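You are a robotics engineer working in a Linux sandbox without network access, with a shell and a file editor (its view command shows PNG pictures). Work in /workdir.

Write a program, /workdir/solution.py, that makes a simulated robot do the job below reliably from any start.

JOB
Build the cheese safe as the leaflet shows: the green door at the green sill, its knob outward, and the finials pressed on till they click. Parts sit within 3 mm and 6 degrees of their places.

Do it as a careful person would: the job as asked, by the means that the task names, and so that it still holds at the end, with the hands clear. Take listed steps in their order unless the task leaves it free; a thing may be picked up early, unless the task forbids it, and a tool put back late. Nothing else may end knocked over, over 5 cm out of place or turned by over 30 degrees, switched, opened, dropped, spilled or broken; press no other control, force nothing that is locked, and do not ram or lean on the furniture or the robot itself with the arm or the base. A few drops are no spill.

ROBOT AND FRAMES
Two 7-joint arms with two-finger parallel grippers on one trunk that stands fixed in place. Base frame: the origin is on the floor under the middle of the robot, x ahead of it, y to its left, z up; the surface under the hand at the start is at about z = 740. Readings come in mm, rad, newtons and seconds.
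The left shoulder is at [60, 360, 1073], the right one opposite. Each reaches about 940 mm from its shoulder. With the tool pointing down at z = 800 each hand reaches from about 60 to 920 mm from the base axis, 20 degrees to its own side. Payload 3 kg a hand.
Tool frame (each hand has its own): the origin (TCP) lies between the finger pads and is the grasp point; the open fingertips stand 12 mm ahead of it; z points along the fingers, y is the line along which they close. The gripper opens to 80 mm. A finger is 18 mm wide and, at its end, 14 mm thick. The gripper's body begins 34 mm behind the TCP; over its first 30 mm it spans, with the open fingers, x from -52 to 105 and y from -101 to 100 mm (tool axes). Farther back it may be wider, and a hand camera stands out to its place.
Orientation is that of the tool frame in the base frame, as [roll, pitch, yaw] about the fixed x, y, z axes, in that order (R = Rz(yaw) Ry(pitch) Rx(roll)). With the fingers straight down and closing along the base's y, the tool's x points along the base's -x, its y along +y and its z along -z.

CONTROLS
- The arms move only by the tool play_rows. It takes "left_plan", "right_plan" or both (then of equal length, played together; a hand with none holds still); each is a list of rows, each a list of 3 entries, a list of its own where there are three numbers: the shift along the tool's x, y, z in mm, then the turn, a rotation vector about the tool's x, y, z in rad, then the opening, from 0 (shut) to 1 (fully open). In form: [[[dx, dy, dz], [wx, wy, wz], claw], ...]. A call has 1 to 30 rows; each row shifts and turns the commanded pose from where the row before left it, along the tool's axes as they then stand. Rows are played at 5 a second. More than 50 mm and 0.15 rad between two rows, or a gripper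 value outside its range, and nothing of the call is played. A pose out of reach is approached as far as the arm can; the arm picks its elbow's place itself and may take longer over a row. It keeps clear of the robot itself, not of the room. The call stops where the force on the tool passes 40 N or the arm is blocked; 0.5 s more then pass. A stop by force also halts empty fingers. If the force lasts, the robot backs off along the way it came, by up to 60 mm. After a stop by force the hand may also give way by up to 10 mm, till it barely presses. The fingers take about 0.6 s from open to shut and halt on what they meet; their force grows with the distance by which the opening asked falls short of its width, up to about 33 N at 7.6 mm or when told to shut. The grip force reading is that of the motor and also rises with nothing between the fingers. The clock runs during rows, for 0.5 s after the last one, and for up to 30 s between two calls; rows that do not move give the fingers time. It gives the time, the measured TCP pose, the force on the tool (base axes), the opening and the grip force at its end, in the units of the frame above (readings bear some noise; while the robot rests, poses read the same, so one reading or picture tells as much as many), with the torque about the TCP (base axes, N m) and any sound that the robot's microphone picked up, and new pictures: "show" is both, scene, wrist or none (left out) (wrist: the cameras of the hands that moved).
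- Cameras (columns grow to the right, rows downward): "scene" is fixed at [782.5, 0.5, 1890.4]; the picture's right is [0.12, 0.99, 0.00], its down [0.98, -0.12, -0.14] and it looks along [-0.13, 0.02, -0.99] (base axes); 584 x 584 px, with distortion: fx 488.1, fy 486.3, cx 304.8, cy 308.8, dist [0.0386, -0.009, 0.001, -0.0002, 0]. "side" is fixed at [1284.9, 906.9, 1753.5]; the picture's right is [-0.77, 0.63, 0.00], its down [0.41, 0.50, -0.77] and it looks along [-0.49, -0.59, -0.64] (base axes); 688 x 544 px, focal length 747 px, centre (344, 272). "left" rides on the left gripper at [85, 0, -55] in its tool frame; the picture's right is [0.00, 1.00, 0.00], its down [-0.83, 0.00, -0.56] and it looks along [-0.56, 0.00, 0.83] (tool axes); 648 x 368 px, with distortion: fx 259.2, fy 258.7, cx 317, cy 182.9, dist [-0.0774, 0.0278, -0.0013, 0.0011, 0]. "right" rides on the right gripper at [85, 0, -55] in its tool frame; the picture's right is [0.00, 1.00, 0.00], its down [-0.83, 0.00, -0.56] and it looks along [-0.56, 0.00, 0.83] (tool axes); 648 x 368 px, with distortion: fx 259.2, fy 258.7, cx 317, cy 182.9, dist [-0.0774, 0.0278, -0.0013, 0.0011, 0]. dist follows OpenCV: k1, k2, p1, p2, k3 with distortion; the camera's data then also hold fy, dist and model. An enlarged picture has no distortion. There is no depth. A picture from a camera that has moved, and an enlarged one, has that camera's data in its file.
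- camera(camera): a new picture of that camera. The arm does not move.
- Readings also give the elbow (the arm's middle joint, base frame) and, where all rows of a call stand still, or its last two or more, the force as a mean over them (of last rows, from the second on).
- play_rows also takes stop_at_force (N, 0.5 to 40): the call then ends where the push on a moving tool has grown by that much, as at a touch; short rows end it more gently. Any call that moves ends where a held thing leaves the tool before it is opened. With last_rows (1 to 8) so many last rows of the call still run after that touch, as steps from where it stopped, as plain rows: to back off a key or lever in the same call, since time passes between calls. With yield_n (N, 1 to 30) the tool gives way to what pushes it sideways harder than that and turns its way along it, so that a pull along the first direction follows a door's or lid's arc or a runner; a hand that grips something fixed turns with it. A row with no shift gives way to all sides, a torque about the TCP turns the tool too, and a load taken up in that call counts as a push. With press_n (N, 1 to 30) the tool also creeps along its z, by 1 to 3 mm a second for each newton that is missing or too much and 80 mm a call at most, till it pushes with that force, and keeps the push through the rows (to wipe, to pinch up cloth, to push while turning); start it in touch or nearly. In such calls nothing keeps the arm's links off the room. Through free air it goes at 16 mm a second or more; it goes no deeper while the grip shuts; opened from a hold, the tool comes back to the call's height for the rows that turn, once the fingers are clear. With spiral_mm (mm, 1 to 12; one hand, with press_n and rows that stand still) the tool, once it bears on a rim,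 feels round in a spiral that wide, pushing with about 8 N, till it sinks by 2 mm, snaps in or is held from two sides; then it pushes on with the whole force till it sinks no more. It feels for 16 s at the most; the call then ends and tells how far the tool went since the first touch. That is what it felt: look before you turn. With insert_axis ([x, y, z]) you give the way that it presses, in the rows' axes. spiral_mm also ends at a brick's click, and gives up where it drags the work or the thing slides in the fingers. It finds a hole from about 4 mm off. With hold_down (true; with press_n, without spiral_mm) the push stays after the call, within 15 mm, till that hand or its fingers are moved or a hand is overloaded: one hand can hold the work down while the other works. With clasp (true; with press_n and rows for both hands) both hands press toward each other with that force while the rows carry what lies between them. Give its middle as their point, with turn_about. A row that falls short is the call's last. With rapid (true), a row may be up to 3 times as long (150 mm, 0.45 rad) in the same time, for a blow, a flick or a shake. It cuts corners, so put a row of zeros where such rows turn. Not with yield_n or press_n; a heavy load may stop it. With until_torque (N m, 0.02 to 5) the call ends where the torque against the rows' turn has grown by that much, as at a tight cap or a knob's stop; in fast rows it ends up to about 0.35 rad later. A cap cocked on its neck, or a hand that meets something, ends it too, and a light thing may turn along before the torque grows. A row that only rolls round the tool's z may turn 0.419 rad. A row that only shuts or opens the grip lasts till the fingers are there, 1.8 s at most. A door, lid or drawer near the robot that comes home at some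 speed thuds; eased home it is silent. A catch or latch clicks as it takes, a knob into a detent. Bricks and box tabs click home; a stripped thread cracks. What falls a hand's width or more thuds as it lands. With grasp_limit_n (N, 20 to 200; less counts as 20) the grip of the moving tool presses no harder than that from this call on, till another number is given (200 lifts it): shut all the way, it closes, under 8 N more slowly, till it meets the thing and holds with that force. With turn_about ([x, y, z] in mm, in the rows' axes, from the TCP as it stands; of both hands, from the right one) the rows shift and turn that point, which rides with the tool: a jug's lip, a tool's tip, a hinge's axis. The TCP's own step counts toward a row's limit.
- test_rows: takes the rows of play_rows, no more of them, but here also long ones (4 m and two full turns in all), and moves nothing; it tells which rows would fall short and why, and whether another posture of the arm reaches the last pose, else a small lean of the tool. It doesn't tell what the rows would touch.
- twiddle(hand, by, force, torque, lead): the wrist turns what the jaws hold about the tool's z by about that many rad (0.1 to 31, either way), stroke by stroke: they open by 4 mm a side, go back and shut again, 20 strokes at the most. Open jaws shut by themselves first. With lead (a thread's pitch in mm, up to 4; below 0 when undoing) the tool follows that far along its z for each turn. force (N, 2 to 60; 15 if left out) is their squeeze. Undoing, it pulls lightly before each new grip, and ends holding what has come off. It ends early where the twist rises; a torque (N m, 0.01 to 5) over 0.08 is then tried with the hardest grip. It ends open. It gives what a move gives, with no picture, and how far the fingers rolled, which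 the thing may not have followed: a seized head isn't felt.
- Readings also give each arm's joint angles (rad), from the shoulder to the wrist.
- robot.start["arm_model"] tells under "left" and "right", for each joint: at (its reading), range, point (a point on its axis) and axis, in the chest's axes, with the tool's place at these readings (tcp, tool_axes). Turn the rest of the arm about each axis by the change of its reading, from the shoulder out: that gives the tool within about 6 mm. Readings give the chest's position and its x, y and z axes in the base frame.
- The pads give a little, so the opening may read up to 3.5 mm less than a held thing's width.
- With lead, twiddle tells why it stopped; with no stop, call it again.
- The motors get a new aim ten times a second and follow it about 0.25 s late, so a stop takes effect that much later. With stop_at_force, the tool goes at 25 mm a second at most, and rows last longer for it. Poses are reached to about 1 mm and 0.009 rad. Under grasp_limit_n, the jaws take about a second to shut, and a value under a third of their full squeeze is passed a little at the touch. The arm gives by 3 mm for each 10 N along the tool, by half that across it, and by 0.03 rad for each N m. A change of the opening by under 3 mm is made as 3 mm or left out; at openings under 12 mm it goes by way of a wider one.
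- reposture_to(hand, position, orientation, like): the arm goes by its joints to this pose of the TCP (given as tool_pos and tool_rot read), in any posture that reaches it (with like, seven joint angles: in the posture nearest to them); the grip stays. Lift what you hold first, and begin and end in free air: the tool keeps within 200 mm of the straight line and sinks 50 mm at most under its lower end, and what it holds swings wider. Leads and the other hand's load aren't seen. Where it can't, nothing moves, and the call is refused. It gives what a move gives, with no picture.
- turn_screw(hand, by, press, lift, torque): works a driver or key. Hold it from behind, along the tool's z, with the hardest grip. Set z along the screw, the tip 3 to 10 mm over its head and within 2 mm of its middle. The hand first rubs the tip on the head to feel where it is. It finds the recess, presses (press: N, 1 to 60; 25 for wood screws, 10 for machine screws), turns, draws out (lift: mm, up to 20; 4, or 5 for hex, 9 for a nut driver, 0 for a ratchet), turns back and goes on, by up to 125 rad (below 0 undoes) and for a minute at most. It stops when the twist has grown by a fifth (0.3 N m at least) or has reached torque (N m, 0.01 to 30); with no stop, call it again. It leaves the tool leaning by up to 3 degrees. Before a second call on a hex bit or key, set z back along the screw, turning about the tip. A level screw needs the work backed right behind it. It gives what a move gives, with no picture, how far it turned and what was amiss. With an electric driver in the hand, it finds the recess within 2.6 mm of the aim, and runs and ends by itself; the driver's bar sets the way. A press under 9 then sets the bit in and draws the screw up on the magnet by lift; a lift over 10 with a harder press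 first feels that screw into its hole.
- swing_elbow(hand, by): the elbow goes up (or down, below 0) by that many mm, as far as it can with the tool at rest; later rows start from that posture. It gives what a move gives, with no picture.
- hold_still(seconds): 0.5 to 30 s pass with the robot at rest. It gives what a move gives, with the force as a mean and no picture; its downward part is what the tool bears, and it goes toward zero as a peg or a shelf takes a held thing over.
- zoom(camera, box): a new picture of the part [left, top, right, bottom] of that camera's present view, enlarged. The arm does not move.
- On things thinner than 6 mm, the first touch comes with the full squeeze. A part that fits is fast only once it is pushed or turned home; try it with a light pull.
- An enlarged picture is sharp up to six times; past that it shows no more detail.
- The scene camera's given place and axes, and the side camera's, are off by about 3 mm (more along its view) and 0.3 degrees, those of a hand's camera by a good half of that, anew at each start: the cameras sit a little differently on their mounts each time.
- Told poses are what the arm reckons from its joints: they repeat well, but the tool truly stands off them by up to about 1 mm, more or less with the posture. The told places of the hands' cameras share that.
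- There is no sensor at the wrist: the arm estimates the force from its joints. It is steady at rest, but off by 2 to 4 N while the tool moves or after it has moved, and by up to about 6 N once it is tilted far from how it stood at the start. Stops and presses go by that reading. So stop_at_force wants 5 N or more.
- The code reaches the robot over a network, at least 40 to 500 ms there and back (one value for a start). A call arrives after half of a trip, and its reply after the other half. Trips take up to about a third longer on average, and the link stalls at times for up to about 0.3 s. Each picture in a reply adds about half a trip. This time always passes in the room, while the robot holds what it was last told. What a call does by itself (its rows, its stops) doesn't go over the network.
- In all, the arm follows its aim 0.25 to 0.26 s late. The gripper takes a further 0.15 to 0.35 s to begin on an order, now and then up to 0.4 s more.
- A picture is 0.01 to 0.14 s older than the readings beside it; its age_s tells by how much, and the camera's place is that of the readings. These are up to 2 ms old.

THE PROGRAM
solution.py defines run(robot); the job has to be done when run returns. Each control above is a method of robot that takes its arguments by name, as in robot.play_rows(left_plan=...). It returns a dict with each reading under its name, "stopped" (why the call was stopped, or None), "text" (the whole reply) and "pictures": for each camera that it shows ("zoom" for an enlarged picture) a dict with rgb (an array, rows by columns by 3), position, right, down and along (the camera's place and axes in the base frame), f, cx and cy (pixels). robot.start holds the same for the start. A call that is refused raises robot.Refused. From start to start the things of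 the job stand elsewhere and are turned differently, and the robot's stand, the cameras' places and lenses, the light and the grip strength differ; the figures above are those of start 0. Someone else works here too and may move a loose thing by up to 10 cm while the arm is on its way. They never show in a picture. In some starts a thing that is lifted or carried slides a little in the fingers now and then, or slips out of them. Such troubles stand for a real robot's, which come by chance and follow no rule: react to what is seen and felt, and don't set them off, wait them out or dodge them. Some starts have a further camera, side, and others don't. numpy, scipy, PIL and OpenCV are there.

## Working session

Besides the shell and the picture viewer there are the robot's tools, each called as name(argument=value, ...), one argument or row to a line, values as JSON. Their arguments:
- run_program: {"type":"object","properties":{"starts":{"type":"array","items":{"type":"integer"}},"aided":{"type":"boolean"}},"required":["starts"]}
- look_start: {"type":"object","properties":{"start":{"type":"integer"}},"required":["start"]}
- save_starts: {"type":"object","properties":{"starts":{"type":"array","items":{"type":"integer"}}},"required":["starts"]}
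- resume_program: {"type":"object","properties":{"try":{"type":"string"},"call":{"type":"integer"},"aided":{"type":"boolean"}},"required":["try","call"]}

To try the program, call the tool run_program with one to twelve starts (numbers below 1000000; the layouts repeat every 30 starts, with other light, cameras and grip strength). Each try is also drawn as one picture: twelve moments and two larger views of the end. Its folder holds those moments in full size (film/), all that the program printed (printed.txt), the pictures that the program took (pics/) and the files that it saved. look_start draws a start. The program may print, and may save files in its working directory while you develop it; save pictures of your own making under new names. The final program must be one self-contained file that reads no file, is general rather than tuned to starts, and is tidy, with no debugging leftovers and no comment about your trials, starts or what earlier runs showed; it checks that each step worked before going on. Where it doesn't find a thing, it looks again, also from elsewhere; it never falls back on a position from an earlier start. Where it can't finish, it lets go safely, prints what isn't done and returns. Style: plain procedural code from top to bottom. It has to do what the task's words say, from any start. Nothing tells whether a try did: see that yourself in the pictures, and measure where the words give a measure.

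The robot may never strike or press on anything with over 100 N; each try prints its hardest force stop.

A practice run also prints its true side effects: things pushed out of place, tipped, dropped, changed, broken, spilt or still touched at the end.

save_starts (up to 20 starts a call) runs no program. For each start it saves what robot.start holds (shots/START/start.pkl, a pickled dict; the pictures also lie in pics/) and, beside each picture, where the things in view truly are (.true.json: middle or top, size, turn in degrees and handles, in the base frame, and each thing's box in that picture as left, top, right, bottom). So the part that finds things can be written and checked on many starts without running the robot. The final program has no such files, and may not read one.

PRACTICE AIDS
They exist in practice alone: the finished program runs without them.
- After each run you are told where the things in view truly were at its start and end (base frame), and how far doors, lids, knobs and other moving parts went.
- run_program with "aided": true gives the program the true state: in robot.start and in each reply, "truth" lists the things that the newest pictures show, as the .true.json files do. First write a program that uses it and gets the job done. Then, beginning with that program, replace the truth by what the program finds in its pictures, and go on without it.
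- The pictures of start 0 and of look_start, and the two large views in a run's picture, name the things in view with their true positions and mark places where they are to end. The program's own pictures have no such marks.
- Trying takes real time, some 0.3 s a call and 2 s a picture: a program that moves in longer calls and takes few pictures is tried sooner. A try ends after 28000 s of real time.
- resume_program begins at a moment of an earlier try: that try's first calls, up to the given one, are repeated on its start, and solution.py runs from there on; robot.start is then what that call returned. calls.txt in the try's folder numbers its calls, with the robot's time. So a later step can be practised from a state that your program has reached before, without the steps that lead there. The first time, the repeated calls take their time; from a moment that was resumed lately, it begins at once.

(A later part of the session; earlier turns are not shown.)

run_program(
  starts=[1,2,3,4],
  aided=true,
)

```text
start 1: the program ran to its end; ended at 47 s after 27 calls; force stops 0; side effects: none; picture: runs/012_start1/film.png
truly, at the start (base frame, mm): cheese safe floor middle [650.0, -121.0, 752.0], turned 96.0 degrees; grooved post middle [775.0, -295.0, 844.0], turned 90.0 degrees; grooved post middle [705.0, -295.0, 844.0], turned 180.0 degrees; grooved post middle [635.0, -295.0, 844.0], turned 90.0 degrees; grooved post middle [565.0, -295.0, 844.0], turned 0.0 degrees; gauze door middle [781.0, -435.0, 821.0], turned 90.0 degrees; gauze panel middle [705.0, -435.0, 821.0], turned 90.0 degrees; gauze panel middle [635.0, -435.0, 821.0], turned 90.0 degrees; gauze panel middle [565.0, -435.0, 821.0], turned 90.0 degrees; cheese safe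 roof middle [642.0, 141.0, 789.0], turned 92.0 degrees; wooden finial middle [793.0, 56.0, 768.0], turned 92.0 degrees; wooden finial middle [791.0, 116.0, 768.0], turned 92.0 degrees; wooden finial middle [789.0, 176.0, 768.0], turned 92.0 degrees; wooden finial middle [787.0, 236.0, 768.0], turned 92.0 degrees; leaflet middle [396.0, 208.0, 873.0], turned 91.0 degrees; roof board middle [672.0, 142.0, 751.0], turned 92.0 degrees
truly, at the end (base frame, mm): cheese safe floor middle [645.0, -122.0, 752.0], turned 96.0 degrees; grooved post middle [775.0, -295.0, 844.0], turned 90.0 degrees; grooved post middle [705.0, -295.0, 844.0], turned 180.0 degrees; grooved post middle [635.0, -295.0, 844.0], turned 90.0 degrees; grooved post middle [565.0, -295.0, 844.0], turned 0.0 degrees; gauze door middle [781.0, -435.0, 821.0], turned 90.0 degrees; gauze panel middle [705.0, -435.0, 821.0], turned 90.0 degrees; gauze panel middle [635.0, -435.0, 821.0], turned 90.0 degrees; gauze panel middle [565.0, -435.0, 821.0], turned 90.0 degrees; cheese safe roof middle [642.0, 141.0, 789.0], turned 92.0 degrees; wooden finial middle [793.0, 56.0, 768.0], turned 92.0 degrees; wooden finial middle [791.0, 116.0, 768.0], turned 92.0 degrees; wooden finial middle [789.0, 176.0, 768.0], turned 92.0 degrees; wooden finial middle [787.0, 236.0, 768.0], turned 92.0 degrees; blue t-shirt middle [398.0, -146.0, 772.0], its own corners (two of the hem, then the upper outer ends) [[319.0, -150.0, 741.0], [391.0, -142.0, 741.0], [447.0, -244.0, 741.0], [343.0, -69.0, 741.0]], the middle of its top edge [482.0, -168.0, 745.0], 20% lying open; roof board middle [672.0, 142.0, 751.0], turned 92.0 degrees
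    fit0 comb [0] s0.74 d[-0.2, 1.4, 2.0] r[-0.0, -0.0, 0.0] -> [541.6, 150.1, 1068.5] y180.0 l180.0
    fit1 comb [1] s0.78 d[2.3, 0.6, -2.5] r[0.0, 0.0, -0.0] -> [510.5, -359.8, 1073.4] y180.0 l180.0
    find floor (0.48, np.float64(0.39))
    find roof (0.44, np.float64(0.96))
    find rack (0.39, np.float64(0.57))
    find board (0.51, '')
    find leaflet (0.48, np.float64(0.76))
FOUND floor [650.5, -120.4, 762.7] y6.5 l0.0; roof [641.8, 142.2, 761.1] y1.9 l0.0; rack [670.7, -394.7, 739.4] y0.2 l0.0; board [672.2, 143.4, 739.3] y1.9 l0.0; leaflet [396.7, 209.1, 742.8] y1.1 l0.0; finial 1 [792.0, 120.0, 748.0] y0.0 l0.0; finial 2 [789.0, 240.0, 748.0] y0.0 l0.0; finial 3 [792.0, 57.0, 748.0] y0.0 l0.0; finial 4 [792.0, 180.0, 748.0] y0.0 l0.0
    fit2 comb [8] s0.63 d[-0.2, -1.3, 1.6] r[-0.0, -0.0, -0.0] -> [650.4, -121.7, 764.3] y6.5 l0.0
    #20 r [651.7, -121.3, 776.5] F[-0.6, 0.4, -0.1] w80.1 {'stop_at_force': 6} | stopped in row 8 (right hand): TOUCH
TROUBLE the right hand did not get where it should: it fell short
TRUTH at trouble floor [645, -122, 752] 96; post [775, -295, 844] 90; post [705, -295, 844] 180; post [635, -295, 844] 90; post [565, -295, 844] 0; door [781, -435, 821] 90; panel [705, -435, 821] 90; panel [635, -435, 821] 90; panel [565, -435, 821] 90; roof [642, 141, 789] 92; finial [793, 56, 768] 92; finial [791, 116, 768] 92; finial [789, 176, 768] 92; finial [787, 236, 768] 92; board [672, 142, 751] 92
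calls 27 sim 45.9 real 56 corr {'left': [-1.4, 1.0, -1.8], 'right': [-0.6, 0.5, 3.4]}

start 2: the program ran to its end; ended at 107 s after 48 calls; force stops 0; side effects: none; picture: runs/012_start2/film.png
truly, at the start (base frame, mm): cheese safe floor middle [754.0, 20.0, 752.0], turned -90.0 degrees; grooved post middle [775.0, -145.0, 844.0], turned 90.0 degrees; grooved post middle [705.0, -145.0, 844.0], turned 180.0 degrees; grooved post middle [635.0, -145.0, 844.0], turned 90.0 degrees; grooved post middle [565.0, -145.0, 844.0], turned 0.0 degrees; gauze door middle [781.0, -285.0, 821.0], turned 90.0 degrees; gauze panel middle [705.0, -285.0, 821.0], turned 90.0 degrees; gauze panel middle [635.0, -285.0, 821.0], turned 90.0 degrees; gauze panel middle [565.0, -285.0, 821.0], turned 90.0 degrees; cheese safe roof middle [640.0, 305.0, 789.0], turned 90.0 degrees; wooden finial middle [776.0, 201.0, 764.0], turned -42.0 degrees; wooden finial middle [788.0, 275.0, 768.0], turned 90.0 degrees; wooden finial middle [788.0, 335.0, 768.0], turned 90.0 degrees; wooden finial middle [788.0, 395.0, 768.0], turned 90.0 degrees; leaflet middle [398.0, 369.0, 873.0], turned 89.0 degrees; copper jam pan middle [470.0, -860.0, 905.0], turned 90.0 degrees
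truly, at the end (base frame, mm): cheese safe floor middle [754.0, 20.0, 752.0], turned -90.0 degrees; grooved post middle [775.0, -145.0, 844.0], turned 90.0 degrees; grooved post middle [705.0, -145.0, 844.0], turned 180.0 degrees; grooved post middle [635.0, -145.0, 844.0], turned 90.0 degrees; grooved post middle [565.0, -145.0, 844.0], turned 0.0 degrees; gauze door middle [781.0, -285.0, 821.0], turned 90.0 degrees; gauze panel middle [705.0, -285.0, 821.0], turned 90.0 degrees; gauze panel middle [635.0, -285.0, 821.0], turned 90.0 degrees; gauze panel middle [565.0, -285.0, 821.0], turned 90.0 degrees; cheese safe roof middle [640.0, 305.0, 789.0], turned 90.0 degrees; wooden finial middle [776.0, 201.0, 764.0], turned -42.0 degrees; wooden finial middle [788.0, 275.0, 768.0], turned 90.0 degrees; wooden finial middle [788.0, 335.0, 768.0], turned 90.0 degrees; wooden finial middle [788.0, 395.0, 768.0], turned 90.0 degrees; roof board middle [670.0, 305.0, 751.0], turned 90.0 degrees; copper jam pan middle [470.0, -860.0, 905.0], turned 90.0 degrees
    fit0 comb [0] s0.84 d[0.5, 0.3, -1.5] r[-0.0, -0.0, 0.0] -> [515.3, 235.1, 1004.4] y-180.0 l180.0
    fit1 comb [1] s0.78 d[0.5, -2.0, -0.8] r[0.0, -0.0, -0.0] -> [382.4, -629.4, 1019.0] y180.0 l179.9
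    find floor None
    find roof (0.44, np.float64(0.91))
    find rack (0.43, np.float64(0.48))
    find floor None
    find roof (0.42, np.float64(0.91))
    find rack (0.43, np.float64(0.55))
    find floor (0.26, np.float64(0.33))
    find roof (0.41, np.float64(0.95))
    find rack (0.43, np.float64(0.55))
    find board (0.49, '')
    find leaflet None
FOUND floor [751.8, 97.3, 763.3] y90.3 l0.0; roof [638.7, 305.2, 762.7] y-0.1 l0.0; rack [669.3, -244.7, 740.5] y0.3 l0.0; board [670.7, 305.6, 741.3] y-0.1 l0.0; finial 1 [786.0, 273.0, 748.0] y0.0 l0.0; finial 2 [786.0, 393.0, 748.0] y0.0 l0.0; finial 3 [786.0, 336.0, 748.0] y0.0 l0.0; finial 4 [420.0, 36.0, 748.0] y0.0 l0.0
    fit2 comb [20] s0.20 d[3.8, -1.7, -0.6] r[0.0, 0.0, -0.0] -> [753.5, 101.1, 762.7] y90.3 l0.0
TROUBLE the safe is not where it was
TRUTH at trouble floor [754, 20, 752] -90; post [775, -145, 844] 90; post [705, -145, 844] 180; post [635, -145, 844] 90; post [565, -145, 844] 0; door [781, -285, 821] 90; panel [705, -285, 821] 90; panel [635, -285, 821] 90; panel [565, -285, 821] 90; roof [640, 305, 789] 90; finial [776, 201, 764] -42 t90; finial [788, 275, 768] 90; finial [788, 335, 768] 90; finial [788, 395, 768] 90; board [670, 305, 751] 90
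calls 48 sim 104.8 real 109 corr {'left': [-0.3, -0.4, 1.5], 'right': [2.0, -0.0, 0.9]}

start 3: the program ran to its end; ended at 56 s after 28 calls; force stops 0; side effects: none; picture: runs/012_start3/film.png
truly, at the start (base frame, mm): cheese safe floor middle [709.0, 44.0, 752.0], turned -174.0 degrees; grooved post middle [775.0, -145.0, 844.0], turned 90.0 degrees; grooved post middle [705.0, -145.0, 844.0], turned 180.0 degrees; grooved post middle [635.0, -145.0, 844.0], turned 90.0 degrees; grooved post middle [565.0, -145.0, 844.0], turned 0.0 degrees; gauze door middle [781.0, -285.0, 821.0], turned 90.0 degrees; gauze panel middle [705.0, -285.0, 821.0], turned 90.0 degrees; gauze panel middle [635.0, -285.0, 821.0], turned 90.0 degrees; gauze panel middle [565.0, -285.0, 821.0], turned 90.0 degrees; cheese safe roof middle [640.0, 305.0, 789.0], turned 90.0 degrees; wooden finial middle [779.0, 223.0, 764.0], turned -50.0 degrees; wooden finial middle [788.0, 275.0, 768.0], turned 90.0 degrees; wooden finial middle [788.0, 335.0, 768.0], turned 90.0 degrees; wooden finial middle [784.0, 377.0, 764.0], turned -160.0 degrees; leaflet middle [406.0, 346.0, 873.0], turned 90.0 degrees; roof board middle [670.0, 305.0, 751.0], turned 90.0 degrees
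truly, at the end (base frame, mm): cheese safe floor middle [645.0, 32.0, 752.0], turned -179.0 degrees; grooved post middle [775.0, -145.0, 844.0], turned 90.0 degrees; grooved post middle [705.0, -145.0, 844.0], turned 180.0 degrees; grooved post middle [635.0, -145.0, 844.0], turned 90.0 degrees; grooved post middle [565.0, -145.0, 844.0], turned 0.0 degrees; gauze door middle [781.0, -285.0, 821.0], turned 90.0 degrees; gauze panel middle [705.0, -285.0, 821.0], turned 90.0 degrees; gauze panel middle [635.0, -285.0, 821.0], turned 90.0 degrees; gauze panel middle [565.0, -285.0, 821.0], turned 90.0 degrees; cheese safe roof middle [640.0, 305.0, 789.0], turned 90.0 degrees; wooden finial middle [779.0, 223.0, 764.0], turned -50.0 degrees; wooden finial middle [788.0, 275.0, 768.0], turned 90.0 degrees; wooden finial middle [788.0, 335.0, 768.0], turned 90.0 degrees; wooden finial middle [784.0, 377.0, 764.0], turned -160.0 degrees; blue t-shirt middle [398.0, 4.0, 772.0], its own corners (two of the hem, then the upper outer ends) [[319.0, 0.0, 741.0], [391.0, 8.0, 741.0], [447.0, -94.0, 741.0], [343.0, 81.0, 741.0]], the middle of its top edge [482.0, -18.0, 745.0], 20% lying open; roof board middle [670.0, 305.0, 751.0], turned 90.0 degrees
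    fit0 comb [0] s0.81 d[0.9, 0.2, 0.9] r[0.0, -0.0, -0.0] -> [590.5, 298.0, 1058.1] y179.9 l179.9
    fit1 comb [1] s0.77 d[-0.5, -0.2, 0.7] r[0.0, 0.0, -0.0] -> [644.4, -159.3, 1097.9] y179.9 l180.0
    find floor (0.48, np.float64(0.29))
    find roof (0.47, np.float64(0.94))
    find rack (0.41, np.float64(0.6))
    find board (0.49, '')
    find leaflet (0.48, np.float64(0.64))
FOUND floor [709.4, 43.7, 763.1] y95.7 l0.0; roof [640.6, 304.3, 760.6] y-0.1 l0.0; rack [670.4, -245.7, 739.8] y-0.1 l0.0; board [671.4, 304.1, 738.2] y-0.4 l0.0; leaflet [408.2, 343.3, 741.6] y-0.2 l0.0; finial 1 [777.0, 225.0, 748.0] y0.0 l0.0; finial 2 [789.0, 381.0, 748.0] y0.0 l0.0; finial 3 [789.0, 276.0, 748.0] y0.0 l0.0; finial 4 [789.0, 336.0, 748.0] y0.0 l0.0
    fit2 comb [8] s0.60 d[-0.0, 1.1, 0.5] r[0.0, -0.0, 0.0] -> [708.3, 43.6, 763.7] y95.8 l0.0
    #21 r [707.6, 43.0, 776.3] F[0.0, 0.3, 0.5] w80.2 {'stop_at_force': 6} | stopped in row 7 (right hand): TOUCH
TROUBLE the right hand did not get where it should: it fell short
TRUTH at trouble floor [645, 32, 752] -179; post [775, -145, 844] 90; post [705, -145, 844] 180; post [635, -145, 844] 90; post [565, -145, 844] 0; door [781, -285, 821] 90; panel [705, -285, 821] 90; panel [635, -285, 821] 90; panel [565, -285, 821] 90; roof [640, 305, 789] 90; finial [779, 223, 764] -50 t90; finial [788, 275, 768] 90; finial [788, 335, 768] 90; finial [784, 377, 764] -160 t90; board [670, 305, 751] 90
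calls 28 sim 54.0 real 62 corr {'left': [-0.2, 1.2, -0.3], 'right': [0.2, -0.0, -0.9]}

start 4: the program ran to its end; ended at 138 s after 75 calls; force stops 1, the hardest at 40 N; side effects: cs post3 is still touched; picture: runs/012_start4/film.png
truly, at the start (base frame, mm): cheese safe floor middle [528.0, -60.0, 752.0], turned 94.0 degrees; grooved post middle [675.0, -245.0, 844.0], turned 90.0 degrees; grooved post middle [605.0, -245.0, 844.0], turned 180.0 degrees; grooved post middle [535.0, -245.0, 844.0], turned 90.0 degrees; grooved post middle [465.0, -245.0, 844.0], turned 0.0 degrees; gauze door middle [681.0, -385.0, 821.0], turned 90.0 degrees; gauze panel middle [605.0, -385.0, 821.0], turned 90.0 degrees; gauze panel middle [535.0, -385.0, 821.0], turned 90.0 degrees; gauze panel middle [465.0, -385.0, 821.0], turned 90.0 degrees; cheese safe roof middle [540.0, 202.0, 789.0], turned 91.0 degrees; wooden finial middle [690.0, 116.0, 768.0], turned 91.0 degrees; wooden finial middle [688.0, 176.0, 768.0], turned 91.0 degrees; wooden finial middle [687.0, 236.0, 768.0], turned 91.0 degrees; wooden finial middle [685.0, 296.0, 768.0], turned 91.0 degrees; roof board middle [570.0, 203.0, 751.0], turned 91.0 degrees; panel board middle [570.0, -345.0, 754.0], turned 90.0 degrees
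truly, at the end (base frame, mm): cheese safe floor middle [528.0, -60.0, 752.0], turned 94.0 degrees; grooved post middle [675.0, -245.0, 844.0], turned 90.0 degrees; grooved post middle [605.0, -245.0, 844.0], turned 180.0 degrees; grooved post middle [535.0, -245.0, 844.0], turned 90.0 degrees; grooved post middle [432.0, 20.0, 861.0], turned 0.0 degrees; gauze door middle [681.0, -385.0, 821.0], turned 90.0 degrees; gauze panel middle [605.0, -385.0, 821.0], turned 90.0 degrees; gauze panel middle [535.0, -385.0, 821.0], turned 90.0 degrees; gauze panel middle [465.0, -385.0, 821.0], turned 90.0 degrees; cheese safe roof middle [540.0, 202.0, 789.0], turned 91.0 degrees; wooden finial middle [690.0, 116.0, 768.0], turned 91.0 degrees; wooden finial middle [688.0, 176.0, 768.0], turned 91.0 degrees; wooden finial middle [687.0, 236.0, 768.0], turned 91.0 degrees; wooden finial middle [685.0, 296.0, 768.0], turned 91.0 degrees; blue t-shirt middle [298.0, -96.0, 772.0], its own corners (two of the hem, then the upper outer ends) [[219.0, -100.0, 741.0], [291.0, -92.0, 741.0], [347.0, -194.0, 741.0], [243.0, -19.0, 741.0]], the middle of its top edge [382.0, -118.0, 745.0], 20% lying open; roof board middle [570.0, 203.0, 751.0], turned 91.0 degrees
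] r[-0.4, -0.2, -0.1] -> [444.3, 16.7, 823.8] y3.9 l0.6
    fit4 comb [11] s0.34 d[0.6, 2.2, 0.5] r[0.0, 0.0, -1.0] -> [515.9, 102.8, 764.1] y92.8 l0.0
    #36 l [439.0, 18.3, 909.8] F[0.3, -1.3, 1.3] w24.1 {'stop_at_force': 8} | stopped in row 3 (left hand): TOUCH
    fit5 post [12] s0.61 d[0.3, -0.2, -0.5] r[0.2, -0.2, 0.1] -> [439.3, 19.6, 831.7] y2.8 l0.1
    fit6 comb [12] s0.39 d[-1.5, 2.0, 0.3] r[0.0, -0.0, -2.9] -> [514.0, 101.2, 764.4] y89.9 l0.0
    #42 l [431.8, 19.9, 909.6] F[1.3, 0.2, 1.4] w24.1 {'stop_at_force': 8} | stopped in row 3 (left hand): TOUCH
    fit7 post [13] s0.60 d[-0.1, -0.2, 0.3] r[-0.0, 0.0, 0.0] -> [433.7, 22.0, 838.3] y0.1 l0.3
    fit8 comb [13] s0.39 d[-0.2, 3.0, 0.6] r[0.0, -0.0, 0.0] -> [511.0, 101.0, 765.0] y89.9 l0.0
    #47 l [428.7, 20.3, 909.6] F[0.3, -0.9, 1.1] w24.1 {'stop_at_force': 8} | stopped in row 4 (left hand): TOUCH
    #51 l [432.2, 19.6, 909.8] F[1.0, 0.1, 1.1] w24.1 {'stop_at_force': 8} | stopped in row 4 (left hand): TOUCH
    fit9 post [14] s0.58 d[0.2, 0.5, -0.1] r[0.0, -0.2, 0.0] -> [430.5, 21.3, 831.8] y-0.5 l0.4
    fit10 comb [14] s0.42 d[-0.4, 0.3, -1.1] r[-0.0, 0.0, 0.1] -> [510.7, 100.6, 763.9] y90.1 l0.0
    #57 l [429.7, 19.6, 909.6] F[0.0, -1.0, 1.8] w24.1 {'stop_at_force': 8} | stopped in row 3 (left hand): TOUCH
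    #61 l [429.0, 21.8, 909.7] F[1.1, -0.6, -0.2] w24.1 {'stop_at_force': 8} | stopped in row 3 (left hand): TOUCH
    fit11 post [15] s0.58 d[0.1, -0.4, 0.2] r[-0.0, -0.0, -0.1] -> [430.0, 22.1, 823.5] y0.1 l0.4
    fit12 comb [15] s0.41 d[0.2, 0.3, -0.2] r[-0.0, -0.0, -0.0] -> [510.3, 100.7, 763.7] y90.0 l0.0
    #67 l [425.9, 18.2, 909.5] F[1.1, -0.5, 0.1] w24.1 {'stop_at_force': 8} | stopped in row 3 (left hand): the force on the tool passed its limit at 40 N (the readings are from after the stop); the commanded pose is now the measured one
    #70 l [431.6, 19.9, 909.6] F[-0.1, -0.7, 0.1] w24.1 {'stop_at_force': 8} | stopped in row 3 (left hand): TOUCH
TROUBLE the post 1 would not go in
TRUTH at trouble floor [528, -60, 752] 94; post [675, -245, 844] 90; post [605, -245, 844] 180; post [535, -245, 844] 90; post [432, 20, 861] 0; door [681, -385, 821] 90; panel [605, -385, 821] 90; panel [535, -385, 821] 90; panel [465, -385, 821] 90; roof [540, 202, 789] 91; finial [690, 116, 768] 91; finial [688, 176, 768] 91; finial [687, 236, 768] 91; finial [685, 296, 768] 91; board [570, 203, 751] 91
calls 75 sim 135.8 real 169 corr {'left': [-0.4, -0.9, 2.5], 'right': [1.4, 0.4, 0.8]}
```

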